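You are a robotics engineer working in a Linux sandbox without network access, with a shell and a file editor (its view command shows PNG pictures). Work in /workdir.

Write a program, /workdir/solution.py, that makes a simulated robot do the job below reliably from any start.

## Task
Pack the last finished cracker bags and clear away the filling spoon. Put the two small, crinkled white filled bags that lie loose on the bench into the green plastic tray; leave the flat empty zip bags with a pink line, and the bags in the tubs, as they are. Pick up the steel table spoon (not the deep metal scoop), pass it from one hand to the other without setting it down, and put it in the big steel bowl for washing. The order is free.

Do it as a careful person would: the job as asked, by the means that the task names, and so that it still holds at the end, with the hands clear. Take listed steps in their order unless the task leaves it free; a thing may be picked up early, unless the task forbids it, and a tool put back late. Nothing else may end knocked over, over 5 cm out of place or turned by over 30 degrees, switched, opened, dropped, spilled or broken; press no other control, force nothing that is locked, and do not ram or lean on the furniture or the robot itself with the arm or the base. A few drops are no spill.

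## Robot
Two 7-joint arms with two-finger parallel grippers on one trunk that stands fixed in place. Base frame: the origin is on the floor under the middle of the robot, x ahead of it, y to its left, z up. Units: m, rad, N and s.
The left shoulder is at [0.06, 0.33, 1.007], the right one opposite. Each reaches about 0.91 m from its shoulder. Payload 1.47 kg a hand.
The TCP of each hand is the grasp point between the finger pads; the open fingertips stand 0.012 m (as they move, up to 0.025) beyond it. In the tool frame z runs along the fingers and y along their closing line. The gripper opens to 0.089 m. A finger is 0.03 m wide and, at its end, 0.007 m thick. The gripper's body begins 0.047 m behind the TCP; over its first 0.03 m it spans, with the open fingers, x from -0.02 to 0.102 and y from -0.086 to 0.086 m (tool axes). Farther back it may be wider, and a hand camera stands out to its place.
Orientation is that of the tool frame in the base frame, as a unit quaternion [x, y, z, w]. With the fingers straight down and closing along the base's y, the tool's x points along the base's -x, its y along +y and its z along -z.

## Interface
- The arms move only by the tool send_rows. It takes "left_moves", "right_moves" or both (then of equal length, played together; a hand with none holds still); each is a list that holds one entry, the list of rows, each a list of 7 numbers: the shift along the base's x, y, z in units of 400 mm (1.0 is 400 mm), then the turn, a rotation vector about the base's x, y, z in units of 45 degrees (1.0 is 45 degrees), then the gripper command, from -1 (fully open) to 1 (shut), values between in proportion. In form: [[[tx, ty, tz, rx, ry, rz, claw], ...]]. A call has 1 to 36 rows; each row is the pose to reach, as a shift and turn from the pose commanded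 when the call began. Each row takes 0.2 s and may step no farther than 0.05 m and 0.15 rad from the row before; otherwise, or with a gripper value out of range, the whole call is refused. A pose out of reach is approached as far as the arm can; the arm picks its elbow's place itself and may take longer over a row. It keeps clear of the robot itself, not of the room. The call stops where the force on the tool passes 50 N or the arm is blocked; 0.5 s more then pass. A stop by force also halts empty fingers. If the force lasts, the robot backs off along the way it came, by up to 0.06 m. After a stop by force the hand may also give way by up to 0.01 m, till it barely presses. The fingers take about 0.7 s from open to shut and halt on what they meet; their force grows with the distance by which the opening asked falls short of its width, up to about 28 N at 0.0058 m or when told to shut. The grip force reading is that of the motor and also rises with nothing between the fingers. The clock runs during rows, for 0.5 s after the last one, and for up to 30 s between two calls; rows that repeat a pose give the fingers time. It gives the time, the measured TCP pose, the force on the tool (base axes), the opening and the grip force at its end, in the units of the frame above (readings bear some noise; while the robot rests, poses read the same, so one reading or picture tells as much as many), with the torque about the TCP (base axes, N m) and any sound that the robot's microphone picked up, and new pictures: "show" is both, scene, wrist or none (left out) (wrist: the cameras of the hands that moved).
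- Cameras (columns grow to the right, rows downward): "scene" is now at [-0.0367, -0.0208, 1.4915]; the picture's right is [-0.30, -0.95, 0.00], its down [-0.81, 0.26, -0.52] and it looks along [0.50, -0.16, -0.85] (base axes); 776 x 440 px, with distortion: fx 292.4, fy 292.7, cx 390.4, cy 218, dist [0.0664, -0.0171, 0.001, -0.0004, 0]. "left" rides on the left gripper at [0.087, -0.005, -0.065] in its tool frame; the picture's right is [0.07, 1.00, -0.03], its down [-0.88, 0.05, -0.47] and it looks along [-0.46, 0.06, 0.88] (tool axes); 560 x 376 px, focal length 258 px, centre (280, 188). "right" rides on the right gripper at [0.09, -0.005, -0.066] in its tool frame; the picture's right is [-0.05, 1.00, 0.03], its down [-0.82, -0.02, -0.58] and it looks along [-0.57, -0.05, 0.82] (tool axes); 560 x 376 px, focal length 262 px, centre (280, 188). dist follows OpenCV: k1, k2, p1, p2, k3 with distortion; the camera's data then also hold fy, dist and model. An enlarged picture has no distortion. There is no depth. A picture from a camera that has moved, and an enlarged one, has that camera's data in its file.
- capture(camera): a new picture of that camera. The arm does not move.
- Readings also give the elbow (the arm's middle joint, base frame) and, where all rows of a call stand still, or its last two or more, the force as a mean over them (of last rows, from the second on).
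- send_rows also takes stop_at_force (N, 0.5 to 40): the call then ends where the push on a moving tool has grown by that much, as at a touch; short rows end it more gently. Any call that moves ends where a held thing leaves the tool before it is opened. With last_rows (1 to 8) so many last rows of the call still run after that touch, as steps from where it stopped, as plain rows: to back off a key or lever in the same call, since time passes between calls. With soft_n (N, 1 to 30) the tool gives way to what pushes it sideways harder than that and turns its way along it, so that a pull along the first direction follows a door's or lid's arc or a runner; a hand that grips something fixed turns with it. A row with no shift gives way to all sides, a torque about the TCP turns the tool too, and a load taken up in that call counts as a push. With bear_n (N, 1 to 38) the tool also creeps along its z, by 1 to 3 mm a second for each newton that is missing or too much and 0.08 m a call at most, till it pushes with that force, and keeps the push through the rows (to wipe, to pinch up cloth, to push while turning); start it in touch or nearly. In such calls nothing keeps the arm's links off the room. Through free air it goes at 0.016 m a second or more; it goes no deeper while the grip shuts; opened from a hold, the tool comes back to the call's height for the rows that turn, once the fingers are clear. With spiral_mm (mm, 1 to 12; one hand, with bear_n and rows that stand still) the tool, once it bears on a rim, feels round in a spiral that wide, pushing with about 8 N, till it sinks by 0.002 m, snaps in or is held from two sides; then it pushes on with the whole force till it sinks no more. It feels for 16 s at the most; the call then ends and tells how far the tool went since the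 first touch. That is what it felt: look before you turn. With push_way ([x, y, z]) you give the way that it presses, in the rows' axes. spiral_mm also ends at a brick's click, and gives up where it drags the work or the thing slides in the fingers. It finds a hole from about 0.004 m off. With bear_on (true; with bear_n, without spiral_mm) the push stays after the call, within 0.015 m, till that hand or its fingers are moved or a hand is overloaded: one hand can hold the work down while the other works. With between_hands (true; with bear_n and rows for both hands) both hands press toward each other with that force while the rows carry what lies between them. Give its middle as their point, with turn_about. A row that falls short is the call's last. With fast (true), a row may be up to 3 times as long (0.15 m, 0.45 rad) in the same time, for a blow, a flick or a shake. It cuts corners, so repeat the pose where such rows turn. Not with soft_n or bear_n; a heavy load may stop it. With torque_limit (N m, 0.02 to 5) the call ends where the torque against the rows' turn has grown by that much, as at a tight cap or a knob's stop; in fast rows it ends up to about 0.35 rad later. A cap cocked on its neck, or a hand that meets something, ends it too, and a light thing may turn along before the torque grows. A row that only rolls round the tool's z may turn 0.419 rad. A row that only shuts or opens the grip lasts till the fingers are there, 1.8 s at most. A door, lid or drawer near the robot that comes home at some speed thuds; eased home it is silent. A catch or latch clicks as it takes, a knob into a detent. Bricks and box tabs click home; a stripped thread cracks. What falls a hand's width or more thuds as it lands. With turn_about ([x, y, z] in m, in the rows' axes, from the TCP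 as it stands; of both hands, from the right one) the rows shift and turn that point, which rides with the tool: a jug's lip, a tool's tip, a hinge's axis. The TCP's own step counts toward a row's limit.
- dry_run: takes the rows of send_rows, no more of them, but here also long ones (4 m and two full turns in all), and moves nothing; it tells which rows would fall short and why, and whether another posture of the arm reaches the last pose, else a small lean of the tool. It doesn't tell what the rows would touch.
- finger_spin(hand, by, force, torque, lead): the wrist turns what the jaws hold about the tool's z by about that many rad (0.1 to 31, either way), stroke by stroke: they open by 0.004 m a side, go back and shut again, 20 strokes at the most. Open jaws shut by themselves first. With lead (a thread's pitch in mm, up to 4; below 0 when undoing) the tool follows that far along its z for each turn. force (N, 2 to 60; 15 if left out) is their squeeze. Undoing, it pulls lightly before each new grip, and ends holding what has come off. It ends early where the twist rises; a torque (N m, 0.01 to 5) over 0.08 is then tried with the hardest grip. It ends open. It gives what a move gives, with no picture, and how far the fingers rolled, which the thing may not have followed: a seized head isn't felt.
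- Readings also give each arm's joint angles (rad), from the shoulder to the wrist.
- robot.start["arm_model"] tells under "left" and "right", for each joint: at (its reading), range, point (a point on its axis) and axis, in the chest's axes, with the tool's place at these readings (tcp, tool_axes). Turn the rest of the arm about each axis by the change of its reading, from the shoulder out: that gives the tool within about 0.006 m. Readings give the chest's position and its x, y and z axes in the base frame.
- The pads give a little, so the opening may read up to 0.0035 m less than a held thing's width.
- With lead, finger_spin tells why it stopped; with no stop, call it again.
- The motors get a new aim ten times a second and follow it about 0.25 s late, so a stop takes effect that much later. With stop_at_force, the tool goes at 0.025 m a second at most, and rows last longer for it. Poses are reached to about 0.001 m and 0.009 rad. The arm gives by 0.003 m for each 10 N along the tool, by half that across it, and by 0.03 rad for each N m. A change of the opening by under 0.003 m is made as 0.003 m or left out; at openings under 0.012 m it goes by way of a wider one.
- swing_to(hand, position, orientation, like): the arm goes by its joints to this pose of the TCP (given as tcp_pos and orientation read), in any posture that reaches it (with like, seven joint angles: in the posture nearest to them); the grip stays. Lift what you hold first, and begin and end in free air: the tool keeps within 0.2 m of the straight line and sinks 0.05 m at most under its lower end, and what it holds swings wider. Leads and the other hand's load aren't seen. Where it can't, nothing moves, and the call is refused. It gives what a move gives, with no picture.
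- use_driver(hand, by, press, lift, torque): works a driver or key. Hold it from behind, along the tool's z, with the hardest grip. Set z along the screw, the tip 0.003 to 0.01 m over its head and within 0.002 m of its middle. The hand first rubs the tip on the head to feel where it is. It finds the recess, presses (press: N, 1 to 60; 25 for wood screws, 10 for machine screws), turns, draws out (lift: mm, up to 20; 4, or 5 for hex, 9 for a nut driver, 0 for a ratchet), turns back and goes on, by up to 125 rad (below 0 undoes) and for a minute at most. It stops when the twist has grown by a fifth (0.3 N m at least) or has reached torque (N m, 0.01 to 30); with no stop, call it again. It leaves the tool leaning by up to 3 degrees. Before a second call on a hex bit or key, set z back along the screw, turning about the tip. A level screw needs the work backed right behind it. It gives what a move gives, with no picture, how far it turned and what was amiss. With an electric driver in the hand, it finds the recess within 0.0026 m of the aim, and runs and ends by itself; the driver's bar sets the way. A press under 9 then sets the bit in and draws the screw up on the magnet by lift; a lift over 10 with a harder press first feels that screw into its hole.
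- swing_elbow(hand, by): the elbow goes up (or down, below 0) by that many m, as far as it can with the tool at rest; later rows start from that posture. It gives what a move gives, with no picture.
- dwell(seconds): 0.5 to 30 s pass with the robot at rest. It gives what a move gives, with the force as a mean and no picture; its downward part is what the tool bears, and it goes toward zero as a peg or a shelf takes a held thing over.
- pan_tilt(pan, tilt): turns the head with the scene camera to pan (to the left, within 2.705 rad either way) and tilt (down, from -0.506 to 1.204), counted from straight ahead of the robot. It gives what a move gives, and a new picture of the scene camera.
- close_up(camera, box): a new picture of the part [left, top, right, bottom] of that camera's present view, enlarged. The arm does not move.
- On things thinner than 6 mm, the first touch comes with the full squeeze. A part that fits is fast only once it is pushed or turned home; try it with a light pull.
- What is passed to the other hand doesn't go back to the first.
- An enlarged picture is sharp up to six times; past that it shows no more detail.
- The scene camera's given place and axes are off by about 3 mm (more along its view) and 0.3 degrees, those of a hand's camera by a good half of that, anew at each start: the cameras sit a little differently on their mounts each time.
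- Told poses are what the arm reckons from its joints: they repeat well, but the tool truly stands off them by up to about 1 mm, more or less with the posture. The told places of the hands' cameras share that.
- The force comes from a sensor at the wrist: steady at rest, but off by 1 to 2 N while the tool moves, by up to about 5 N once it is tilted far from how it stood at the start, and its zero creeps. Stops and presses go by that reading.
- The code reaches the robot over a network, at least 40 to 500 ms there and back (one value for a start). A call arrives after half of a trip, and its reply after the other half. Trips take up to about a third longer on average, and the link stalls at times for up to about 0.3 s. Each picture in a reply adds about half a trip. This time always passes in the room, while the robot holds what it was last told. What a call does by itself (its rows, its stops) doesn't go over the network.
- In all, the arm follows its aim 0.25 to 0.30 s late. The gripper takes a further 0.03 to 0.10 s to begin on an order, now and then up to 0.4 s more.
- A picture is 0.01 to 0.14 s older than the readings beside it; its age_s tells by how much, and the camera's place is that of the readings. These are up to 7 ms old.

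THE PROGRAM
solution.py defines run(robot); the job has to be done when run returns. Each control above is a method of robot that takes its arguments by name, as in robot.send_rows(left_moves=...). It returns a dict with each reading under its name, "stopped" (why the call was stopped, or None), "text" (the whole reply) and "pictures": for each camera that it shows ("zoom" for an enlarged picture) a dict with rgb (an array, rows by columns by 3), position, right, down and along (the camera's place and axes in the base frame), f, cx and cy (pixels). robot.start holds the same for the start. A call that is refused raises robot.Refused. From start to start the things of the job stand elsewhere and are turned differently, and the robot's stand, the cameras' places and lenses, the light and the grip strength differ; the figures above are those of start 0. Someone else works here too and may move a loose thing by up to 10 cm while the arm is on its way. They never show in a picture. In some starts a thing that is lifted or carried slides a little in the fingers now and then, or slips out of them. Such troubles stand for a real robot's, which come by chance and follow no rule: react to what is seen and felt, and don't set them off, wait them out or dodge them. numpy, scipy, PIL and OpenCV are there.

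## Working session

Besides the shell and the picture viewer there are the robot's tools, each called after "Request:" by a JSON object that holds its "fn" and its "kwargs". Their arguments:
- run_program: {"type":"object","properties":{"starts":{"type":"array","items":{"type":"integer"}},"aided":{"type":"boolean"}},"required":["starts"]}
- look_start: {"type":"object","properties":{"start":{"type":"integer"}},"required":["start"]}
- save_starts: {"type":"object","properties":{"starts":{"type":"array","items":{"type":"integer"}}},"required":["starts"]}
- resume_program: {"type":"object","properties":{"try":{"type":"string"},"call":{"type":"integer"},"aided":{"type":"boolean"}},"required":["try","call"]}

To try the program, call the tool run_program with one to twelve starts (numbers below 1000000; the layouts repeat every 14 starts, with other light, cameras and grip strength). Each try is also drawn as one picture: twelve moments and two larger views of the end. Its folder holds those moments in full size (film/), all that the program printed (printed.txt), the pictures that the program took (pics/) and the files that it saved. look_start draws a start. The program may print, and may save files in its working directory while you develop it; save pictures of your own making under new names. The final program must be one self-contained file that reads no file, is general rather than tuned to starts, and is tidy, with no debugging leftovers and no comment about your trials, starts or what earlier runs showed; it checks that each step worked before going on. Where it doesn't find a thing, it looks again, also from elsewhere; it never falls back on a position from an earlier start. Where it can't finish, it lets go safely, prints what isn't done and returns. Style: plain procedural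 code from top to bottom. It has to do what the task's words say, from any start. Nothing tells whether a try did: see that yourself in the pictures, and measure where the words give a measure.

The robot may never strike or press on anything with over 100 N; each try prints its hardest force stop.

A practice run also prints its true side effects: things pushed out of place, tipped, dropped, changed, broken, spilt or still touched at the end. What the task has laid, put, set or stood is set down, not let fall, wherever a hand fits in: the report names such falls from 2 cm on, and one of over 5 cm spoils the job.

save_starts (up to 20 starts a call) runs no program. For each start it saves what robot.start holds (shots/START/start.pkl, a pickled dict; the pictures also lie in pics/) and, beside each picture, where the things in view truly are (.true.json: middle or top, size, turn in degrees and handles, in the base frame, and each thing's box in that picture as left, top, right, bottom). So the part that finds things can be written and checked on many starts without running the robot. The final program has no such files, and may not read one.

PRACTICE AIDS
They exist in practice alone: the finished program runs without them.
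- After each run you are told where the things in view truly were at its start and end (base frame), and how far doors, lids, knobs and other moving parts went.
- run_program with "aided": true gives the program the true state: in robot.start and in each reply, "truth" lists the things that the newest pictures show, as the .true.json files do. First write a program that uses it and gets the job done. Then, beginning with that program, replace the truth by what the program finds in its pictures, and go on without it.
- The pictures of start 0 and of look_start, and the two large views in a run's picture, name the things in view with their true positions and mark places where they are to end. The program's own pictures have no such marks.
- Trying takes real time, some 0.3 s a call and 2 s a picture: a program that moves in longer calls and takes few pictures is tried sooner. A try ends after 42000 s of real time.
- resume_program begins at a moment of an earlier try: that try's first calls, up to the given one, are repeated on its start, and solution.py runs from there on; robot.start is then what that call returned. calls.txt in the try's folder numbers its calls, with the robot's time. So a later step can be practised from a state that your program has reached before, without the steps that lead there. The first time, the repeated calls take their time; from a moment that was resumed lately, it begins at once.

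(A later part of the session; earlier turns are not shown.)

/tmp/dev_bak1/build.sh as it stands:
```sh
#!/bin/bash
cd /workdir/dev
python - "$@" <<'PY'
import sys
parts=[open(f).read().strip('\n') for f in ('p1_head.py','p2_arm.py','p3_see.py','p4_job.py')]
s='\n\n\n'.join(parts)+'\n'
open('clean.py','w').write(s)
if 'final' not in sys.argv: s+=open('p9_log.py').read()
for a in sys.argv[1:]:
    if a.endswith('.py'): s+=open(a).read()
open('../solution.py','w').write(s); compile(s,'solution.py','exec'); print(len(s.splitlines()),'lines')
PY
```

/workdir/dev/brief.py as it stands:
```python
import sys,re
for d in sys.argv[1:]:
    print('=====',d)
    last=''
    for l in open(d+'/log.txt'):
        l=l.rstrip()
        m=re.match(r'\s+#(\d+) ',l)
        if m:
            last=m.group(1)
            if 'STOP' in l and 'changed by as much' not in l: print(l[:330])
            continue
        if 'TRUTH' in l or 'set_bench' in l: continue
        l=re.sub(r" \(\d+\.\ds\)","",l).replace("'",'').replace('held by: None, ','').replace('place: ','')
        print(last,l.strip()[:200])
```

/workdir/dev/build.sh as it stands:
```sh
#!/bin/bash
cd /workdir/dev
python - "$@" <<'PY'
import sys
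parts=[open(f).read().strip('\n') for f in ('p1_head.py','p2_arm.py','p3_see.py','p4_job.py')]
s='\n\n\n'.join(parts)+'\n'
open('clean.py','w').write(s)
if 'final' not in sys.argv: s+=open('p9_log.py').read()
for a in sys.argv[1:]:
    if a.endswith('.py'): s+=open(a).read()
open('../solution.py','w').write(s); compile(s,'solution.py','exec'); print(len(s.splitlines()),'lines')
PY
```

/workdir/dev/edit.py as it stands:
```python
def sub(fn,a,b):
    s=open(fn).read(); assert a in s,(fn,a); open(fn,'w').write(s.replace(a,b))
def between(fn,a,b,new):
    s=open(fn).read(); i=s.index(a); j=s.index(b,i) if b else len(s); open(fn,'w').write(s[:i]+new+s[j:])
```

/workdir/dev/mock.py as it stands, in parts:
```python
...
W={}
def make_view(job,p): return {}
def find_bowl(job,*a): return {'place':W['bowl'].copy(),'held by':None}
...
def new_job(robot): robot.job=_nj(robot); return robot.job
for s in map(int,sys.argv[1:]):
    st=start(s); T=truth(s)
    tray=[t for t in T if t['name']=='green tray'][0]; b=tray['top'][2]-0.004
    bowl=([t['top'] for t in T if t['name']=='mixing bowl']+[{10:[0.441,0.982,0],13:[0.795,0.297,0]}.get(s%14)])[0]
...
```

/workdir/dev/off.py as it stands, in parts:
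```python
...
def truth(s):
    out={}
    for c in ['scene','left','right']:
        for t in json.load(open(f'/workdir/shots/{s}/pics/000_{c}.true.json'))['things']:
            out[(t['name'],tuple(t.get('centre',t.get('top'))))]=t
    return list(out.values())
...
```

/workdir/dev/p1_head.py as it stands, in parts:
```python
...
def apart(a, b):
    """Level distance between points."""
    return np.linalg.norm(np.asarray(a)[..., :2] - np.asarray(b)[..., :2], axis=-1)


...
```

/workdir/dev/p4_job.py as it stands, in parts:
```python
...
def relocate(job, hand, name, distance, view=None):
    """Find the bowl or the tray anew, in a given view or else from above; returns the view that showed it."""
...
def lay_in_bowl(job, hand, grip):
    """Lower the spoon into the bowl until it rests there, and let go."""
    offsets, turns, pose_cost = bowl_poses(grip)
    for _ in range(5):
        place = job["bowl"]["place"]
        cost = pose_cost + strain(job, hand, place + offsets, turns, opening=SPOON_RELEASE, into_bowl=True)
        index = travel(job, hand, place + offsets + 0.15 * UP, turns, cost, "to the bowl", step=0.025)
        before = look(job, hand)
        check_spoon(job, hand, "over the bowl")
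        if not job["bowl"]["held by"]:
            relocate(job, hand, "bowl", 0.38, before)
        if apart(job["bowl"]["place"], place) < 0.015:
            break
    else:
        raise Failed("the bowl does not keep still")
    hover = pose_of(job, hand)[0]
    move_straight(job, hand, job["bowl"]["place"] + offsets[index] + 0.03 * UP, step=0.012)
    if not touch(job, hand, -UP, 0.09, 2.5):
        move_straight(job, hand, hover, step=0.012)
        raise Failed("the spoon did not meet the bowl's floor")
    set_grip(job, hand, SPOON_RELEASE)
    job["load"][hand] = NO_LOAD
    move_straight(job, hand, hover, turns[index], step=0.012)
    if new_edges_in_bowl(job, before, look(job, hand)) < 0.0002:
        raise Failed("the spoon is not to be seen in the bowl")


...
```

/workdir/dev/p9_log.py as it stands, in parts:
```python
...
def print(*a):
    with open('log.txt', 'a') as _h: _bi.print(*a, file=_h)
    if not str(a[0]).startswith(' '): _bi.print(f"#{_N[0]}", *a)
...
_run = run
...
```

```bash
cd /workdir/dev && python - <<'EOF'
from edit import *
f='p4_job.py'
sub(f,'''        if not job["bowl"]["held by"]:
            relocate(job, hand, "bowl", 0.38, before)
        if apart(job["bowl"]["place"], place) < 0.015:
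''','''        in_view = job["bowl"]["held by"] or relocate(job, hand, "bowl", 0.38, before) is before
        if in_view and apart(job["bowl"]["place"], place) < 0.015:
''')
sub('mock.py',"def make_view(job,p): return {}","def make_view(job,p): return {'a':1}")
sub('mock.py',"T=truth(s)\n","T=truth(s); T=T+[t for t in truth(s%14) if t['name']=='spoon']\n")
EOF
./build.sh; export OMP_NUM_THREADS=1 OPENBLAS_NUM_THREADS=1; (python mock.py 24 38 0 1 2 > /tmp/a.txt 2>&1 &  python mock.py 3 4 8 13 > /tmp/b.txt 2>&1; wait); cat /tmp/a.txt /tmp/b.txt | grep -v "bag .* tray local\|handover " | cut -c1-150 | head -90
```

```text
1289 lines
start 24
  trip to [0.389, 0.288, 0.829] tcp [[0.309, 0.974, 0.937], [0.309, 0.974, 0.937], [0.159, 0.683, 0.937], [0.329, 0.393, 0.937], [0.329, 0.393, 0.937]
  bowl right tool z [0.16, 0.06, -0.98] spoon centre h 0.063 ends [-0.091, -0.033, 0.089] [0.062, 0.023, 0.033] gap [0.021]
  rows 881 min gap -0.022 ['run', 'keep_trying', 'clear_spoon', 'hand_over', 'set_grip', 'set_grip'] 6.2s
start 38
  trip to [0.389, 0.288, 0.829] tcp [[0.309, 0.974, 0.937], [0.309, 0.974, 0.937], [0.159, 0.683, 0.937], [0.329, 0.393, 0.937], [0.329, 0.393, 0.937]
  bowl right tool z [0.16, 0.06, -0.98] spoon centre h 0.063 ends [-0.091, -0.033, 0.089] [0.062, 0.023, 0.033] gap [0.021]
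  rows 875 min gap -0.022 ['run', 'keep_trying', 'clear_spoon', 'hand_over', 'set_grip', 'set_grip'] 6.1s
start 0
  bowl left tool z [0.03, -0.17, -0.98] spoon centre h 0.063 ends [-0.017, 0.096, 0.089] [0.011, -0.065, 0.033] gap [0.021]
  rows 559 min gap -0.022 ['run', 'keep_trying', 'clear_spoon', 'hand_over', 'set_grip', 'set_grip'] 4.8s
start 1
  bowl left tool z [0.09, -0.15, -0.98] spoon centre h 0.063 ends [-0.049, 0.084, 0.089] [0.033, -0.057, 0.033] gap [0.021]
  rows 653 min gap -0.022 ['run', 'keep_trying', 'clear_spoon', 'hand_over', 'set_grip', 'set_grip'] 5.2s
start 2
  bowl left tool z [-0.03, -0.17, -0.98] spoon centre h 0.063 ends [0.017, 0.096, 0.089] [-0.011, -0.065, 0.033] gap [0.021]
  rows 600 min gap -0.022 ['run', 'keep_trying', 'clear_spoon', 'hand_over', 'set_grip', 'set_grip'] 5.1s
start 3
  bowl left tool z [0.16, 0.06, -0.98] spoon centre h 0.063 ends [-0.091, -0.033, 0.089] [0.062, 0.023, 0.033] gap [0.021]
  rows 602 min gap -0.022 ['run', 'keep_trying', 'clear_spoon', 'hand_over', 'set_grip', 'set_grip'] 5.3s
start 4
  bowl left tool z [0.03, -0.17, -0.98] spoon centre h 0.063 ends [-0.017, 0.096, 0.089] [0.011, -0.065, 0.033] gap [0.021]
  rows 621 min gap -0.022 ['run', 'keep_trying', 'clear_spoon', 'hand_over', 'set_grip', 'set_grip'] 5.2s
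start 8
  bowl left tool z [0.09, -0.15, -0.98] spoon centre h 0.063 ends [-0.049, 0.084, 0.089] [0.033, -0.057, 0.033] gap [0.021]
  rows 702 min gap -0.022 ['run', 'keep_trying', 'clear_spoon', 'hand_over', 'set_grip', 'set_grip'] 5.8s
start 13
  bowl left tool z [0.13, -0.11, -0.98] spoon centre h 0.063 ends [-0.074, 0.062, 0.089] [0.05, -0.042, 0.033] gap [0.021]
  rows 635 min gap -0.022 ['run', 'keep_trying', 'clear_spoon', 'hand_over', 'set_grip', 'set_grip'] 5.1s
```

Request:
{"fn": "run_program", "kwargs": {"starts": [4,5,7,8,9,10,11,12], "aided": true}}

```text
start 4: the program crashed; ended at 14 s after 2 calls; force stops 0; side effects: none; picture: runs/009_start4/film.png
truly, at the start (base frame, m): fresh cracker bag middle [0.338, -0.017, 0.733], turned -60.0 degrees; green tray top [0.911, -0.127, 0.727], turned -5.0 degrees; fresh cracker bag middle [0.558, -0.033, 0.733], turned 89.0 degrees; spoon middle [0.42, -0.106, 0.732], turned -180.0 degrees; mixing bowl top [0.393, 0.199, 0.727], turned 4.0 degrees; mixed cracker bag middle [0.573, 0.157, 0.888], turned -77.0 degrees; mixed cracker bag middle [0.593, 0.224, 0.911], turned -111.0 degrees; mixed cracker bag middle [0.631, 0.132, 0.92], turned 154.0 degrees; mixed cracker bag middle [0.631, 0.164, 0.911], turned -91.0 degrees; mixed cracker bag middle [0.635, 0.222, 0.917], turned -172.0 degrees; mixed cracker bag middle [0.602, 0.193, 0.863], turned -79.0 degrees; mixed cracker bag middle [0.64, 0.17, 0.892], turned 152.0 degrees; mixed cracker bag middle [0.585, 0.217, 0.854], turned -124.0 degrees; mixed cracker bag middle [0.618, 0.096, 0.876], turned -41.0 degrees; mixed cracker bag middle [0.584, 0.144, 0.824], turned -84.0 degrees; mixed cracker bag middle [0.681, 0.143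, 0.91], turned 3.0 degrees
truly, at the end (base frame, m): fresh cracker bag middle [0.338, -0.017, 0.733], turned -60.0 degrees; green tray top [0.911, -0.127, 0.727], turned -5.0 degrees; fresh cracker bag middle [0.558, -0.033, 0.733], turned 89.0 degrees; spoon middle [0.42, -0.106, 0.732], turned -180.0 degrees; mixing bowl top [0.393, 0.199, 0.727], turned 4.0 degrees; kitchen scale tare button middle [0.509, 0.499, 0.742], slid to -0.0 (shut 0.0, open 0.002); mixed cracker bag middle [0.618, 0.096, 0.876], turned -41.0 degrees; mixed cracker bag middle [0.683, 0.083, 0.903], turned 60.0 degrees; mixed cracker bag middle [0.631, 0.132, 0.92], turned 154.0 degrees; pink bowl middle [0.625, 0.498, 0.783], turned -25.0 degrees; mixed cracker bag middle [0.573, 0.157, 0.888], turned -77.0 degrees
truly, parts that move: kitchen scale tare button slides from 0 (shut) to 2 (open) mm: -0 at the start, -0 to -0 on the way, -0 at the end
Traceback (most recent call last):
  File "solution.py", line 1279, in run
    _run(robot)
    ~~~~^^^^^^^
  File "solution.py", line 1223, in run
    survey(job)
    ~~~~~~^^^^^
  File "solution.py", line 749, in survey
    close = [overview(job, job[name]["place"]) for name in ("tray", "bowl")]
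             ~~~~~~~~^^^^^^^^^^^^^^^^^^^^^^^^^
  File "solution.py", line 729, in overview
    park(job, OTHER[hand])
    ~~~~^^^^^^^^^^^^^^^^^^
  File "solution.py", line 403, in park
    travel(job, hand, positions, turns, cost, "to its resting place")
    ~~~~~~^^^^^^^^^^^^^^^^^^^^^^^^^^^^^^^^^^^^^^^^^^^^^^^^^^^^^^^^^^^
  File "solution.py", line 389, in travel
    untwist(job, hand)
    ~~~~~~~^^^^^^^^^^^
  File "solution.py", line 379, in untwist
    command(job, "swing_to", hand=hand, position=position.tolist(),
    ~~~~~~~^^^^^^^^^^^^^^^^^^^^^^^^^^^^^^^^^^^^^^^^^^^^^^^^^^^^^^^^
  File "solution.py", line 1255, in command
    if name == 'swing_to': h = arguments['hand']; s += f" {h} like {_f(arguments['like'], 1)} elbow {_before[h + '_elbow'][2]} -> {job['now'][h + '_elbow'][2]} tcp moved {_f(np.subtract(job['now'][h + '_tcp_pos'], _before[h + '_tcp_pos']), 4)} q {_f(_before[h + '_joint angles'], 1)} -> {_f(joints_of(job, h), 1)} dt {job['now']['time'] - _before['time']:.1f}"
                                                  ^
UnboundLocalError: cannot access local variable 's' where it is not associated with a value

start 5: the program crashed; ended at 13 s after 2 calls; force stops 0; side effects: none; picture: runs/009_start5/film.png
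truly, at the start (base frame, m): fresh cracker bag middle [0.368, -0.048, 0.726], turned 135.0 degrees; green tray top [0.893, -0.125, 0.72], turned 0.0 degrees; fresh cracker bag middle [0.524, -0.03, 0.726], turned 90.0 degrees; spoon middle [0.392, -0.13, 0.725], turned 11.0 degrees; mixing bowl top [0.36, 0.207, 0.72], turned -5.0 degrees; mixed cracker bag middle [0.554, 0.228, 0.904], turned -109.0 degrees; mixed cracker bag middle [0.536, 0.161, 0.881], turned -76.0 degrees; mixed cracker bag middle [0.595, 0.137, 0.913], turned 155.0 degrees; mixed cracker bag middle [0.593, 0.169, 0.904], turned -90.0 degrees; mixed cracker bag middle [0.597, 0.227, 0.91], turned -170.0 degrees; mixed cracker bag middle [0.602, 0.175, 0.885], turned 153.0 degrees; mixed cracker bag middle [0.564, 0.197, 0.856], turned -78.0 degrees; mixed cracker bag middle [0.546, 0.221, 0.847], turned -122.0 degrees; mixed cracker bag middle [0.582, 0.1, 0.869], turned -40.0 degrees; mixed cracker bag middle [0.644, 0.149, 0.902], turned 4.0 degrees; mixed cracker bag middle [0.588, 0.181, 0.836], turned 178.0 degrees
truly, at the end (base frame, m): fresh cracker bag middle [0.368, -0.048, 0.726], turned 135.0 degrees; green tray top [0.893, -0.125, 0.72], turned 0.0 degrees; fresh cracker bag middle [0.524, -0.03, 0.726], turned 90.0 degrees; spoon middle [0.392, -0.13, 0.725], turned 11.0 degrees; mixing bowl top [0.36, 0.207, 0.72], turned -5.0 degrees; mixed cracker bag middle [0.582, 0.1, 0.869], turned -40.0 degrees; mixed cracker bag middle [0.595, 0.137, 0.913], turned 155.0 degrees; mixed cracker bag middle [0.536, 0.161, 0.881], turned -76.0 degrees; mixed cracker bag middle [0.647, 0.089, 0.896], turned 61.0 degrees; mixed cracker bag middle [0.593, 0.169, 0.904], turned -90.0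 degrees; mixed cracker bag middle [0.597, 0.096, 0.818], turned -23.0 degrees; mixed cracker bag middle [0.644, 0.149, 0.902], turned 4.0 degrees; mixed cracker bag middle [0.667, 0.083, 0.856], turned -162.0 degrees; mixed cracker bag middle [0.548, 0.148, 0.816], turned -83.0 degrees; mixed cracker bag middle [0.602, 0.175, 0.885], turned 153.0 degrees; mixed cracker bag middle [0.554, 0.228, 0.904], turned -109.0 degrees
Traceback (most recent call last):
  File "solution.py", line 1279, in run
    _run(robot)
    ~~~~^^^^^^^
  File "solution.py", line 1223, in run
    survey(job)
    ~~~~~~^^^^^
  File "solution.py", line 749, in survey
    close = [overview(job, job[name]["place"]) for name in ("tray", "bowl")]
             ~~~~~~~~^^^^^^^^^^^^^^^^^^^^^^^^^
  File "solution.py", line 729, in overview
    park(job, OTHER[hand])
    ~~~~^^^^^^^^^^^^^^^^^^
  File "solution.py", line 403, in park
    travel(job, hand, positions, turns, cost, "to its resting place")
    ~~~~~~^^^^^^^^^^^^^^^^^^^^^^^^^^^^^^^^^^^^^^^^^^^^^^^^^^^^^^^^^^^
  File "solution.py", line 389, in travel
    untwist(job, hand)
    ~~~~~~~^^^^^^^^^^^
  File "solution.py", line 379, in untwist
    command(job, "swing_to", hand=hand, position=position.tolist(),
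    ~~~~~~~^^^^^^^^^^^^^^^^^^^^^^^^^^^^^^^^^^^^^^^^^^^^^^^^^^^^^^^^
  File "solution.py", line 1255, in command
    if name == 'swing_to': h = arguments['hand']; s += f" {h} like {_f(arguments['like'], 1)} elbow {_before[h + '_elbow'][2]} -> {job['now'][h + '_elbow'][2]} tcp moved {_f(np.subtract(job['now'][h + '_tcp_pos'], _before[h + '_tcp_pos']), 4)} q {_f(_before[h + '_joint angles'], 1)} -> {_f(joints_of(job, h), 1)} dt {job['now']['time'] - _before['time']:.1f}"
                                                  ^
UnboundLocalError: cannot access local variable 's' where it is not associated with a value

start 7: the program crashed; ended at 13 s after 2 calls; force stops 0; side effects: none; picture: runs/009_start7/film.png
truly, at the start (base frame, m): fresh cracker bag middle [0.487, 0.094, 0.721], turned 61.0 degrees; green tray top [0.885, -0.372, 0.715], turned -34.0 degrees; fresh cracker bag middle [0.611, 0.022, 0.721], turned -127.0 degrees; spoon middle [0.445, 0.01, 0.72], turned -24.0 degrees; mixing bowl top [0.653, 0.285, 0.715], turned -38.0 degrees; steel mixing bowl middle [0.653, 0.285, 0.774], turned -38.0 degrees; mixed cracker bag middle [0.739, 0.119, 0.877], turned -118.0 degrees; mixed cracker bag middle [0.767, 0.062, 0.909], turned 113.0 degrees; mixed cracker bag middle [0.733, 0.043, 0.864], turned -81.0 degrees; mixed cracker bag middle [0.787, 0.087, 0.899], turned -132.0 degrees; mixed cracker bag middle [0.797, 0.157, 0.9], turned -151.0 degrees; mixed cracker bag middle [0.738, 0.101, 0.812], turned -125.0 degrees; mixed cracker bag middle [0.784, 0.127, 0.851], turned -120.0 degrees; mixed cracker bag middle [0.774, -0.008, 0.891], turned 19.0 degrees; mixed cracker bag middle [0.786, 0.157, 0.842], turned -164.0 degrees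; empty zip bag middle [0.666, -0.144, 0.712], its own corners [[0.632, -0.189, 0.712], [0.694, -0.193, 0.713], [0.7, -0.101, 0.713], [0.638, -0.098, 0.711]], 100% lying open
truly, at the end (base frame, m): fresh cracker bag middle [0.487, 0.094, 0.721], turned 61.0 degrees; green tray top [0.885, -0.372, 0.715], turned -34.0 degrees; fresh cracker bag middle [0.611, 0.022, 0.721], turned -127.0 degrees; spoon middle [0.445, 0.01, 0.72], turned -24.0 degrees; mixing bowl top [0.653, 0.285, 0.715], turned -38.0 degrees; mixed cracker bag middle [0.774, -0.008, 0.891], turned 19.0 degrees; empty zip bag middle [0.666, -0.144, 0.712], its own corners [[0.632, -0.189, 0.712], [0.694, -0.193, 0.713], [0.7, -0.101, 0.713], [0.638, -0.098, 0.711]], 100% lying open
Traceback (most recent call last):
  File "solution.py", line 1279, in run
    _run(robot)
    ~~~~^^^^^^^
  File "solution.py", line 1223, in run
    survey(job)
    ~~~~~~^^^^^
  File "solution.py", line 749, in survey
    close = [overview(job, job[name]["place"]) for name in ("tray", "bowl")]
             ~~~~~~~~^^^^^^^^^^^^^^^^^^^^^^^^^
  File "solution.py", line 729, in overview
    park(job, OTHER[hand])
    ~~~~^^^^^^^^^^^^^^^^^^
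  File "solution.py", line 403, in park
    travel(job, hand, positions, turns, cost, "to its resting place")
    ~~~~~~^^^^^^^^^^^^^^^^^^^^^^^^^^^^^^^^^^^^^^^^^^^^^^^^^^^^^^^^^^^
  File "solution.py", line 389, in travel
    untwist(job, hand)
    ~~~~~~~^^^^^^^^^^^
  File "solution.py", line 379, in untwist
    command(job, "swing_to", hand=hand, position=position.tolist(),
    ~~~~~~~^^^^^^^^^^^^^^^^^^^^^^^^^^^^^^^^^^^^^^^^^^^^^^^^^^^^^^^^
  File "solution.py", line 1255, in command
    if name == 'swing_to': h = arguments['hand']; s += f" {h} like {_f(arguments['like'], 1)} elbow {_before[h + '_elbow'][2]} -> {job['now'][h + '_elbow'][2]} tcp moved {_f(np.subtract(job['now'][h + '_tcp_pos'], _before[h + '_tcp_pos']), 4)} q {_f(_before[h + '_joint angles'], 1)} -> {_f(joints_of(job, h), 1)} dt {job['now']['time'] - _before['time']:.1f}"
                                                  ^
UnboundLocalError: cannot access local variable 's' where it is not associated with a value

start 8: the program crashed; ended at 65 s after 12 calls; force stops 0; side effects: none; picture: runs/009_start8/film.png
truly, at the start (base frame, m): fresh cracker bag middle [0.446, 0.128, 0.735], turned 64.0 degrees; green tray top [0.799, -0.337, 0.729], turned -40.0 degrees; fresh cracker bag middle [0.514, -0.15, 0.735], turned 143.0 degrees; spoon middle [0.354, 0.008, 0.734], turned 117.0 degrees; mixing bowl top [0.65, 0.266, 0.729], turned -42.0 degrees; mixed cracker bag middle [0.766, -0.032, 0.905], turned 20.0 degrees; mixed cracker bag middle [0.723, 0.018, 0.878], turned -80.0 degrees; empty zip bag middle [0.66, -0.168, 0.725], its own corners [[0.627, -0.214, 0.726], [0.688, -0.217, 0.726], [0.693, -0.125, 0.726], [0.632, -0.122, 0.725]], 100% lying open; empty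 zip bag middle [0.665, -0.151, 0.727], its own corners [[0.641, -0.203, 0.726], [0.703, -0.193, 0.727], [0.689, -0.102, 0.727], [0.628, -0.112, 0.725]], 100% lying open; mixed cracker bag middle [0.727, 0.094, 0.89], turned -116.0 degrees; mixed cracker bag middle [0.777, -0.05, 0.865], turned 158.0 degrees
truly, at the end (base frame, m): fresh cracker bag middle [0.446, 0.128, 0.735], turned 64.0 degrees; fresh cracker bag middle [0.514, -0.15, 0.735], turned 143.0 degrees; spoon middle [0.354, 0.008, 0.734], turned 117.0 degrees; mixing bowl top [0.65, 0.266, 0.729], turned -42.0 degrees; steel mixing bowl middle [0.65, 0.266, 0.787], turned -42.0 degrees; mixed cracker bag middle [0.727, 0.094, 0.89], turned -116.0 degrees; mixed cracker bag middle [0.728, 0.077, 0.825], turned -123.0 degrees; mixed cracker bag middle [0.723, 0.018, 0.878], turned -80.0 degrees; mixed cracker bag middle [0.732, 0.006, 0.827], turned -64.0 degrees; mixed cracker bag middle [0.773, 0.104, 0.865], turned -118.0 degrees; mixed cracker bag middle [0.757, 0.038, 0.922], turned 114.0 degrees; mixed cracker bag middle [0.775, 0.134, 0.856], turned -163.0 degrees; mixed cracker bag middle [0.739, 0.037, 0.759], turned 20.0 degrees; mixed cracker bag middle [0.752, 0.11, 0.774], turned -137.0 degrees; mixed cracker bag middle [0.777, 0.064, 0.913], turned -131.0 degrees; mixed cracker bag middle [0.785, 0.134, 0.913], turned -150.0 degrees
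Traceback (most recent call last):
  File "solution.py", line 1279, in run
    _run(robot)
    ~~~~^^^^^^^
  File "solution.py", line 1224, in run
    if not keep_trying(job, pack_bag, 5):
           ~~~~~~~~~~~^^^^^^^^^^^^^^^^^^
  File "solution.py", line 1200, in keep_trying
    if step(job):
       ~~~~^^^^^
  File "solution.py", line 929, in pack_bag
    pick_bag(job, hand, bag)
    ~~~~~~~~^^^^^^^^^^^^^^^^
  File "solution.py", line 879, in pick_bag
    _, position, turn = aim(job, hand, "bag", bag, bag_grasps)
                        ~~~^^^^^^^^^^^^^^^^^^^^^^^^^^^^^^^^^^^
  File "solution.py", line 815, in aim
    travel(job, hand, positions + (0.06 if over else 0.14) * UP, turns, cost, f"to the {name}")
    ~~~~~~^^^^^^^^^^^^^^^^^^^^^^^^^^^^^^^^^^^^^^^^^^^^^^^^^^^^^^^^^^^^^^^^^^^^^^^^^^^^^^^^^^^^^
  File "solution.py", line 389, in travel
    untwist(job, hand)
    ~~~~~~~^^^^^^^^^^^
  File "solution.py", line 379, in untwist
    command(job, "swing_to", hand=hand, position=position.tolist(),
    ~~~~~~~^^^^^^^^^^^^^^^^^^^^^^^^^^^^^^^^^^^^^^^^^^^^^^^^^^^^^^^^
  File "solution.py", line 1255, in command
    if name == 'swing_to': h = arguments['hand']; s += f" {h} like {_f(arguments['like'], 1)} elbow {_before[h + '_elbow'][2]} -> {job['now'][h + '_elbow'][2]} tcp moved {_f(np.subtract(job['now'][h + '_tcp_pos'], _before[h + '_tcp_pos']), 4)} q {_f(_before[h + '_joint angles'], 1)} -> {_f(joints_of(job, h), 1)} dt {job['now']['time'] - _before['time']:.1f}"
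                                                  ^
UnboundLocalError: cannot access local variable 's' where it is not associated with a value

start 9: the program crashed; ended at 20 s after 3 calls; force stops 0; side effects: none; picture: runs/009_start9/film.png
truly, at the start (base frame, m): fresh cracker bag middle [0.382, -0.052, 0.721], turned 66.0 degrees; green tray top [0.878, -0.164, 0.715], turned 3.0 degrees; fresh cracker bag middle [0.528, -0.058, 0.721], turned -88.0 degrees; spoon middle [0.394, -0.193, 0.72], turned -14.0 degrees; mixing bowl top [0.355, 0.149, 0.715], turned -8.0 degrees; mixed cracker bag middle [0.55, 0.173, 0.899], turned -107.0 degrees; mixed cracker bag middle [0.534, 0.105, 0.877], turned -74.0 degrees; mixed cracker bag middle [0.591, 0.116, 0.899], turned -88.0 degrees; mixed cracker bag middle [0.594, 0.083, 0.909], turned 157.0 degrees; mixed cracker bag middle [0.592, 0.173, 0.905], turned -168.0 degrees; mixed cracker bag middle [0.542, 0.166, 0.842], turned -120.0 degrees; mixed cracker bag middle [0.561, 0.142, 0.851], turned -76.0 degrees; mixed cracker bag middle [0.6, 0.122, 0.88], turned 155.0 degrees; steel mixing bowl middle [0.355, 0.149, 0.774], turned -8.0 degrees; mixed cracker bag middle [0.582, 0.046, 0.864], turned -37.0 degrees; mixed cracker bag middle [0.585, 0.128, 0.832], turned -180.0 degrees
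truly, at the end (base frame, m): fresh cracker bag middle [0.382, -0.052, 0.721], turned 66.0 degrees; green tray top [0.878, -0.164, 0.715], turned 3.0 degrees; fresh cracker bag middle [0.528, -0.058, 0.721], turned -88.0 degrees; spoon middle [0.394, -0.193, 0.72], turned -14.0 degrees; mixing bowl top [0.355, 0.149, 0.715], turned -8.0 degrees; mixed cracker bag middle [0.647, 0.038, 0.891], turned 63.0 degrees; mixed cracker bag middle [0.668, 0.032, 0.852], turned -159.0 degrees; mixed cracker bag middle [0.723, 0.074, 0.895], turned 63.0 degrees; mixed cracker bag middle [0.68, 0.1, 0.908], turned 147.0 degrees; mixed cracker bag middle [0.643, 0.097, 0.898], turned 6.0 degrees; green tray middle [0.878, -0.164, 0.734], turned 3.0 degrees; mixed cracker bag middle [0.665, 0.104, 0.876], turned -32.0 degrees; mixed cracker bag middle [0.594, 0.083, 0.909], turned 157.0 degrees; mixed cracker bag middle [0.582, 0.046, 0.864], turned -37.0 degrees; empty zip bag middle [0.662, -0.134, 0.712], its own corners [[0.668, -0.191, 0.712], [0.716, -0.152, 0.712], [0.658, -0.08, 0.713], [0.61, -0.12, 0.711]], 100% lying open; mixed cracker bag middle [0.727, 0.143, 0.893], turned 127.0 degrees
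Traceback (most recent call last):
  File "solution.py", line 1279, in run
    _run(robot)
    ~~~~^^^^^^^
  File "solution.py", line 1223, in run
    survey(job)
    ~~~~~~^^^^^
  File "solution.py", line 749, in survey
    close = [overview(job, job[name]["place"]) for name in ("tray", "bowl")]
             ~~~~~~~~^^^^^^^^^^^^^^^^^^^^^^^^^
  File "solution.py", line 730, in overview
    return look_from_above(job, hand, target, distance)
  File "solution.py", line 479, in look_from_above
    travel(job, hand, positions, turns, cost, "to a viewpoint")
    ~~~~~~^^^^^^^^^^^^^^^^^^^^^^^^^^^^^^^^^^^^^^^^^^^^^^^^^^^^^
  File "solution.py", line 389, in travel
    untwist(job, hand)
    ~~~~~~~^^^^^^^^^^^
  File "solution.py", line 379, in untwist
    command(job, "swing_to", hand=hand, position=position.tolist(),
    ~~~~~~~^^^^^^^^^^^^^^^^^^^^^^^^^^^^^^^^^^^^^^^^^^^^^^^^^^^^^^^^
  File "solution.py", line 1255, in command
    if name == 'swing_to': h = arguments['hand']; s += f" {h} like {_f(arguments['like'], 1)} elbow {_before[h + '_elbow'][2]} -> {job['now'][h + '_elbow'][2]} tcp moved {_f(np.subtract(job['now'][h + '_tcp_pos'], _before[h + '_tcp_pos']), 4)} q {_f(_before[h + '_joint angles'], 1)} -> {_f(joints_of(job, h), 1)} dt {job['now']['time'] - _before['time']:.1f}"
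                                                  ^
UnboundLocalError: cannot access local variable 's' where it is not associated with a value

start 10: the program crashed; ended at 19 s after 3 calls; force stops 0; side effects: none; picture: runs/009_start10/film.png
truly, at the start (base frame, m): fresh cracker bag middle [0.228, 0.648, 0.739], turned 93.0 degrees; green tray top [0.581, 0.376, 0.733], turned -41.0 degrees; fresh cracker bag middle [0.368, 0.693, 0.739], turned 72.0 degrees; spoon middle [0.178, 0.83, 0.738], turned 47.0 degrees
truly, at the end (base frame, m): fresh cracker bag middle [0.228, 0.648, 0.739], turned 93.0 degrees; green tray top [0.581, 0.376, 0.733], turned -41.0 degrees; fresh cracker bag middle [0.368, 0.693, 0.739], turned 72.0 degrees; spoon middle [0.178, 0.83, 0.738], turned 47.0 degrees; white cracker bag middle [0.847, 0.441, 0.891], turned 144.0 degrees; mixed cracker bag middle [0.632, 0.656, 0.913], turned 19.0 degrees; white cracker bag middle [0.808, 0.561, 0.905], turned -123.0 degrees; white cracker bag middle [0.841, 0.546, 0.952], turned 159.0 degrees; green tray middle [0.581, 0.376, 0.752], turned -41.0 degrees; white cracker bag middle [0.864, 0.507, 0.912], turned 62.0 degrees; mixed cracker bag middle [0.563, 0.663, 0.87], turned 157.0 degrees; mixed cracker bag middle [0.552, 0.681, 0.909], turned 20.0 degrees; white cracker bag middle [0.891, 0.49, 0.894], turned -112.0 degrees; mixed cracker bag middle [0.619, 0.705, 0.926], turned 103.0 degrees; banded zip bag bundle middle [0.668, 0.556, 0.762], turned -19.0 degrees; mixed cracker bag middle [0.683, 0.703, 0.911], turned 84.0 degrees
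Traceback (most recent call last):
  File "solution.py", line 1279, in run
    _run(robot)
    ~~~~^^^^^^^
  File "solution.py", line 1223, in run
    survey(job)
    ~~~~~~^^^^^
  File "solution.py", line 749, in survey
    close = [overview(job, job[name]["place"]) for name in ("tray", "bowl")]
             ~~~~~~~~^^^^^^^^^^^^^^^^^^^^^^^^^
  File "solution.py", line 730, in overview
    return look_from_above(job, hand, target, distance)
  File "solution.py", line 479, in look_from_above
    travel(job, hand, positions, turns, cost, "to a viewpoint")
    ~~~~~~^^^^^^^^^^^^^^^^^^^^^^^^^^^^^^^^^^^^^^^^^^^^^^^^^^^^^
  File "solution.py", line 389, in travel
    untwist(job, hand)
    ~~~~~~~^^^^^^^^^^^
  File "solution.py", line 379, in untwist
    command(job, "swing_to", hand=hand, position=position.tolist(),
    ~~~~~~~^^^^^^^^^^^^^^^^^^^^^^^^^^^^^^^^^^^^^^^^^^^^^^^^^^^^^^^^
  File "solution.py", line 1255, in command
    if name == 'swing_to': h = arguments['hand']; s += f" {h} like {_f(arguments['like'], 1)} elbow {_before[h + '_elbow'][2]} -> {job['now'][h + '_elbow'][2]} tcp moved {_f(np.subtract(job['now'][h + '_tcp_pos'], _before[h + '_tcp_pos']), 4)} q {_f(_before[h + '_joint angles'], 1)} -> {_f(joints_of(job, h), 1)} dt {job['now']['time'] - _before['time']:.1f}"
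                                                  ^
UnboundLocalError: cannot access local variable 's' where it is not associated with a value

start 11: the program crashed; ended at 20 s after 3 calls; force stops 0; side effects: none; picture: runs/009_start11/film.png
truly, at the start (base frame, m): fresh cracker bag middle [0.446, 0.579, 0.74], turned -47.0 degrees; green tray top [0.705, 0.205, 0.734], turned -39.0 degrees; fresh cracker bag middle [0.488, 0.469, 0.74], turned -45.0 degrees; spoon middle [0.286, 0.53, 0.738], turned 45.0 degrees; mixing bowl top [0.542, 0.804, 0.734], turned -52.0 degrees; mixed cracker bag middle [0.624, 0.559, 0.883], turned -79.0 degrees; mixed cracker bag middle [0.667, 0.509, 0.91], turned 21.0 degrees; mixed cracker bag middle [0.657, 0.579, 0.927], turned 115.0 degrees; mixed cracker bag middle [0.627, 0.635, 0.895], turned -115.0 degrees; mixed cracker bag middle [0.679, 0.492, 0.87], turned 159.0 degrees; mixed cracker bag middle [0.677, 0.605, 0.918], turned -130.0 degrees; mixed cracker bag middle [0.703, 0.557, 0.916], turned -36.0 degrees; mixed cracker bag middle [0.689, 0.573, 0.878], turned -151.0 degrees; mixed cracker bag middle [0.628, 0.618, 0.83], turned -122.0 degrees; mixed cracker bag middle [0.724, 0.547, 0.895], turned -74.0 degrees; empty zip bag middle [0.568, 0.389, 0.732], its own corners [[0.545, 0.337, 0.731], [0.606, 0.347, 0.732], [0.591, 0.438, 0.732], [0.53, 0.427, 0.73]], 100% lying open
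truly, at the end (base frame, m): fresh cracker bag middle [0.446, 0.579, 0.74], turned -47.0 degrees; green tray top [0.705, 0.205, 0.734], turned -39.0 degrees; fresh cracker bag middle [0.488, 0.469, 0.74], turned -45.0 degrees; spoon middle [0.286, 0.53, 0.738], turned 45.0 degrees; mixing bowl top [0.542, 0.804, 0.734], turned -52.0 degrees; green tray middle [0.705, 0.205, 0.752], turned -39.0 degrees; mixed cracker bag middle [0.748, 0.486, 0.914], turned 21.0 degrees; white cracker bag middle [0.945, 0.298, 0.905], turned -63.0 degrees; white cracker bag middle [0.973, 0.322, 0.953], turned -142.0 degrees; mixed cracker bag middle [0.679, 0.492, 0.87], turned 159.0 degrees; mixed cracker bag middle [0.667, 0.509, 0.91], turned 21.0 degrees; banded zip bag bundle middle [0.786, 0.392, 0.776], turned -11.0 degrees; mixed cracker bag middle [0.733, 0.535, 0.927], turned 105.0 degrees; white cracker bag middle [0.927, 0.403, 0.901], turned -93.0 degrees; mixed cracker bag middle [0.703, 0.557, 0.916], turned -36.0 degrees; empty zip bag middle [0.564, 0.372, 0.73], its own corners [[0.531, 0.325, 0.731], [0.593, 0.323, 0.731], [0.596, 0.415, 0.731], [0.534, 0.417, 0.73]], 100% lying open
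Traceback (most recent call last):
  File "solution.py", line 1279, in run
    _run(robot)
    ~~~~^^^^^^^
  File "solution.py", line 1223, in run
    survey(job)
    ~~~~~~^^^^^
  File "solution.py", line 749, in survey
    close = [overview(job, job[name]["place"]) for name in ("tray", "bowl")]
             ~~~~~~~~^^^^^^^^^^^^^^^^^^^^^^^^^
  File "solution.py", line 730, in overview
    return look_from_above(job, hand, target, distance)
  File "solution.py", line 479, in look_from_above
    travel(job, hand, positions, turns, cost, "to a viewpoint")
    ~~~~~~^^^^^^^^^^^^^^^^^^^^^^^^^^^^^^^^^^^^^^^^^^^^^^^^^^^^^
  File "solution.py", line 389, in travel
    untwist(job, hand)
    ~~~~~~~^^^^^^^^^^^
  File "solution.py", line 379, in untwist
    command(job, "swing_to", hand=hand, position=position.tolist(),
    ~~~~~~~^^^^^^^^^^^^^^^^^^^^^^^^^^^^^^^^^^^^^^^^^^^^^^^^^^^^^^^^
  File "solution.py", line 1255, in command
    if name == 'swing_to': h = arguments['hand']; s += f" {h} like {_f(arguments['like'], 1)} elbow {_before[h + '_elbow'][2]} -> {job['now'][h + '_elbow'][2]} tcp moved {_f(np.subtract(job['now'][h + '_tcp_pos'], _before[h + '_tcp_pos']), 4)} q {_f(_before[h + '_joint angles'], 1)} -> {_f(joints_of(job, h), 1)} dt {job['now']['time'] - _before['time']:.1f}"
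                                                  ^
UnboundLocalError: cannot access local variable 's' where it is not associated with a value

start 12: the program crashed; ended at 19 s after 3 calls; force stops 0; side effects: none; picture: runs/009_start12/film.png
truly, at the start (base frame, m): fresh cracker bag middle [0.388, 0.01, 0.723], turned 46.0 degrees; green tray top [0.862, -0.097, 0.717], turned 3.0 degrees; fresh cracker bag middle [0.512, -0.024, 0.723], turned 93.0 degrees; spoon middle [0.345, -0.147, 0.722], turned 168.0 degrees; mixing bowl top [0.332, 0.218, 0.717], turned 2.0 degrees; mixed cracker bag middle [0.528, 0.235, 0.902], turned -106.0 degrees; mixed cracker bag middle [0.513, 0.167, 0.879], turned -73.0 degrees; mixed cracker bag middle [0.571, 0.237, 0.907], turned -168.0 degrees; mixed cracker bag middle [0.57, 0.178, 0.902], turned -87.0 degrees; mixed cracker bag middle [0.574, 0.146, 0.911], turned 158.0 degrees; mixed cracker bag middle [0.521, 0.228, 0.845], turned -120.0 degrees; mixed cracker bag middle [0.54, 0.205, 0.853], turned -75.0 degrees; mixed cracker bag middle [0.579, 0.185, 0.882], turned 156.0 degrees; mixed cracker bag middle [0.594, 0.283, 0.88], turned -163.0 degrees; mixed cracker bag middle [0.564, 0.191, 0.834], turned -179.0 degrees; mixed cracker bag middle [0.622, 0.161, 0.9], turned 7.0 degrees
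truly, at the end (base frame, m): fresh cracker bag middle [0.388, 0.01, 0.723], turned 46.0 degrees; green tray top [0.862, -0.097, 0.717], turned 3.0 degrees; fresh cracker bag middle [0.512, -0.024, 0.723], turned 93.0 degrees; spoon middle [0.345, -0.147, 0.722], turned 168.0 degrees; mixing bowl top [0.332, 0.218, 0.717], turned 2.0 degrees; mixed cracker bag middle [0.703, 0.139, 0.898], turned 64.0 degrees; green tray middle [0.862, -0.097, 0.736], turned 3.0 degrees; mixed cracker bag middle [0.648, 0.096, 0.854], turned -159.0 degrees; mixed cracker bag middle [0.628, 0.102, 0.894], turned 64.0 degrees; white cracker bag middle [0.962, 0.14, 0.889], turned -26.0 degrees; white cracker bag middle [0.97, 0.176, 0.937], turned -105.0 degrees; mixed cracker bag middle [0.659, 0.165, 0.911], turned 148.0 degrees; mixed cracker bag middle [0.622, 0.161, 0.9], turned 7.0 degrees; mixed cracker bag middle [0.645, 0.168, 0.879], turned -31.0 degrees; banded zip bag bundle middle [0.799, 0.093, 0.746], turned 24.0 degrees; mixed cracker bag middle [0.707, 0.208, 0.895], turned 128.0 degrees
Traceback (most recent call last):
  File "solution.py", line 1279, in run
    _run(robot)
    ~~~~^^^^^^^
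  File "solution.py", line 1223, in run
    survey(job)
    ~~~~~~^^^^^
  File "solution.py", line 749, in survey
    close = [overview(job, job[name]["place"]) for name in ("tray", "bowl")]
             ~~~~~~~~^^^^^^^^^^^^^^^^^^^^^^^^^
  File "solution.py", line 730, in overview
    return look_from_above(job, hand, target, distance)
  File "solution.py", line 479, in look_from_above
    travel(job, hand, positions, turns, cost, "to a viewpoint")
    ~~~~~~^^^^^^^^^^^^^^^^^^^^^^^^^^^^^^^^^^^^^^^^^^^^^^^^^^^^^
  File "solution.py", line 389, in travel
    untwist(job, hand)
    ~~~~~~~^^^^^^^^^^^
  File "solution.py", line 379, in untwist
    command(job, "swing_to", hand=hand, position=position.tolist(),
    ~~~~~~~^^^^^^^^^^^^^^^^^^^^^^^^^^^^^^^^^^^^^^^^^^^^^^^^^^^^^^^^
  File "solution.py", line 1255, in command
    if name == 'swing_to': h = arguments['hand']; s += f" {h} like {_f(arguments['like'], 1)} elbow {_before[h + '_elbow'][2]} -> {job['now'][h + '_elbow'][2]} tcp moved {_f(np.subtract(job['now'][h + '_tcp_pos'], _before[h + '_tcp_pos']), 4)} q {_f(_before[h + '_joint angles'], 1)} -> {_f(joints_of(job, h), 1)} dt {job['now']['time'] - _before['time']:.1f}"
                                                  ^
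UnboundLocalError: cannot access local variable 's' where it is not associated with a value
```

```bash
cd /workdir/dev && python - <<'EOF'
from edit import *
f='p9_log.py'
s=open(f).read().split('\n')
i=[k for k,l in enumerate(s) if l.startswith("    if name == 'swing_to'")][0]
s[i],s[i+1]=s[i+1],s[i]
open(f,'w').write('\n'.join(s))
sub(f,"    _run(robot)\n","""    try: _run(robot)
    except Exception as e: print(' ' + _tb.format_exc()); print('CRASH', repr(e)[:200])
""")
sub('mock.py',"for s in map(int,sys.argv[1:]):","""if '-l' in sys.argv:
    sys.argv.remove('-l'); _mv=make_view; exec(open('p9_log.py').read()); make_view=_mv
for s in map(int,sys.argv[1:]):""")
EOF
./build.sh; rm -f log.txt; python mock.py -l 11 | cut -c1-150; grep swing_to log.txt | head -2 | cut -c1-200; rm log.txt; tail -3 ../runs/009_start8/calls.txt | cut -c1-300; python brief.py ../runs/009_start8 | tail -12
```

```text
1290 lines
#0 start 11
#106 cpu 5.9
  #3 t=0.0 swing_to  [untwist<travel<travel<look_from_above<overview<survey] left like [0.5, 0.4, -0.0, 1.2, -0.5, 1.4, 1.5] elbow 1.273 -> 1.273 tcp moved [0.0, 0.0, 0.0] q [-0.2, 0.7, 1.1, 1.2, -1.1
  #11 t=0.0 swing_to  [untwist<travel<travel<aim<pick_bag<pack_bag] left like [-0.6, -0.1, -0.0, 2.5, -0.1, 0.5, 0.3] elbow 1.273 -> 1.273 tcp moved [0.0, 0.0, 0.0] q [0.2, -0.2, -0.8, 2.5, -0.3, 0.6,
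10 57.1 s send_rows
11 61.6 s send_rows
12 64.6 s swing_to
 find_tray: {[0.793, -0.327, 0.728], size: [0.347, 0.246], yaw: 2.461, score: [0.427, 0.404]}
 find_tubs: [{[0.796, 0.045, 0.728], radius: 0.133, rim: 0.245, score: [0.35, 0.312]}, {[1.054, -0.165, 0.728], radius: 0.143, rim: 0.265, score: [0.417, 0.303]}]
6 find_bowl: {[0.649, 0.267, 0.724], score: [0.427, 0.459]}
6 find_tray: {[0.802, -0.339, 0.724], size: [0.347, 0.246], yaw: 2.443, score: [0.496, 0.496]}
6 find_tubs: [{[0.802, 0.045, 0.724], radius: 0.133, rim: 0.245, score: [0.359, 0.345]}, {[1.105, -0.174, 0.724], radius: 0.149, rim: 0.245, score: [0.417, 0.288]}]
6 find_loose: (bag, [([0.507, -0.149], 54, 0.91), ([0.438, 0.13], 155, 0.91)])
6 find_loose: (bag, [])
6 find_loose: (bag, [([0.515, -0.15], 53, 0.94)])
6 find_loose: (spoon, [([0.345, 0.009], 116, 0.97)])
6 find_loose: (spoon, [])
6 find_loose: (spoon, [])
9 find_loose: (bag, [([0.449, 0.124], 155, 0.95), ([0.517, -0.154], 53, 0.92)])
```

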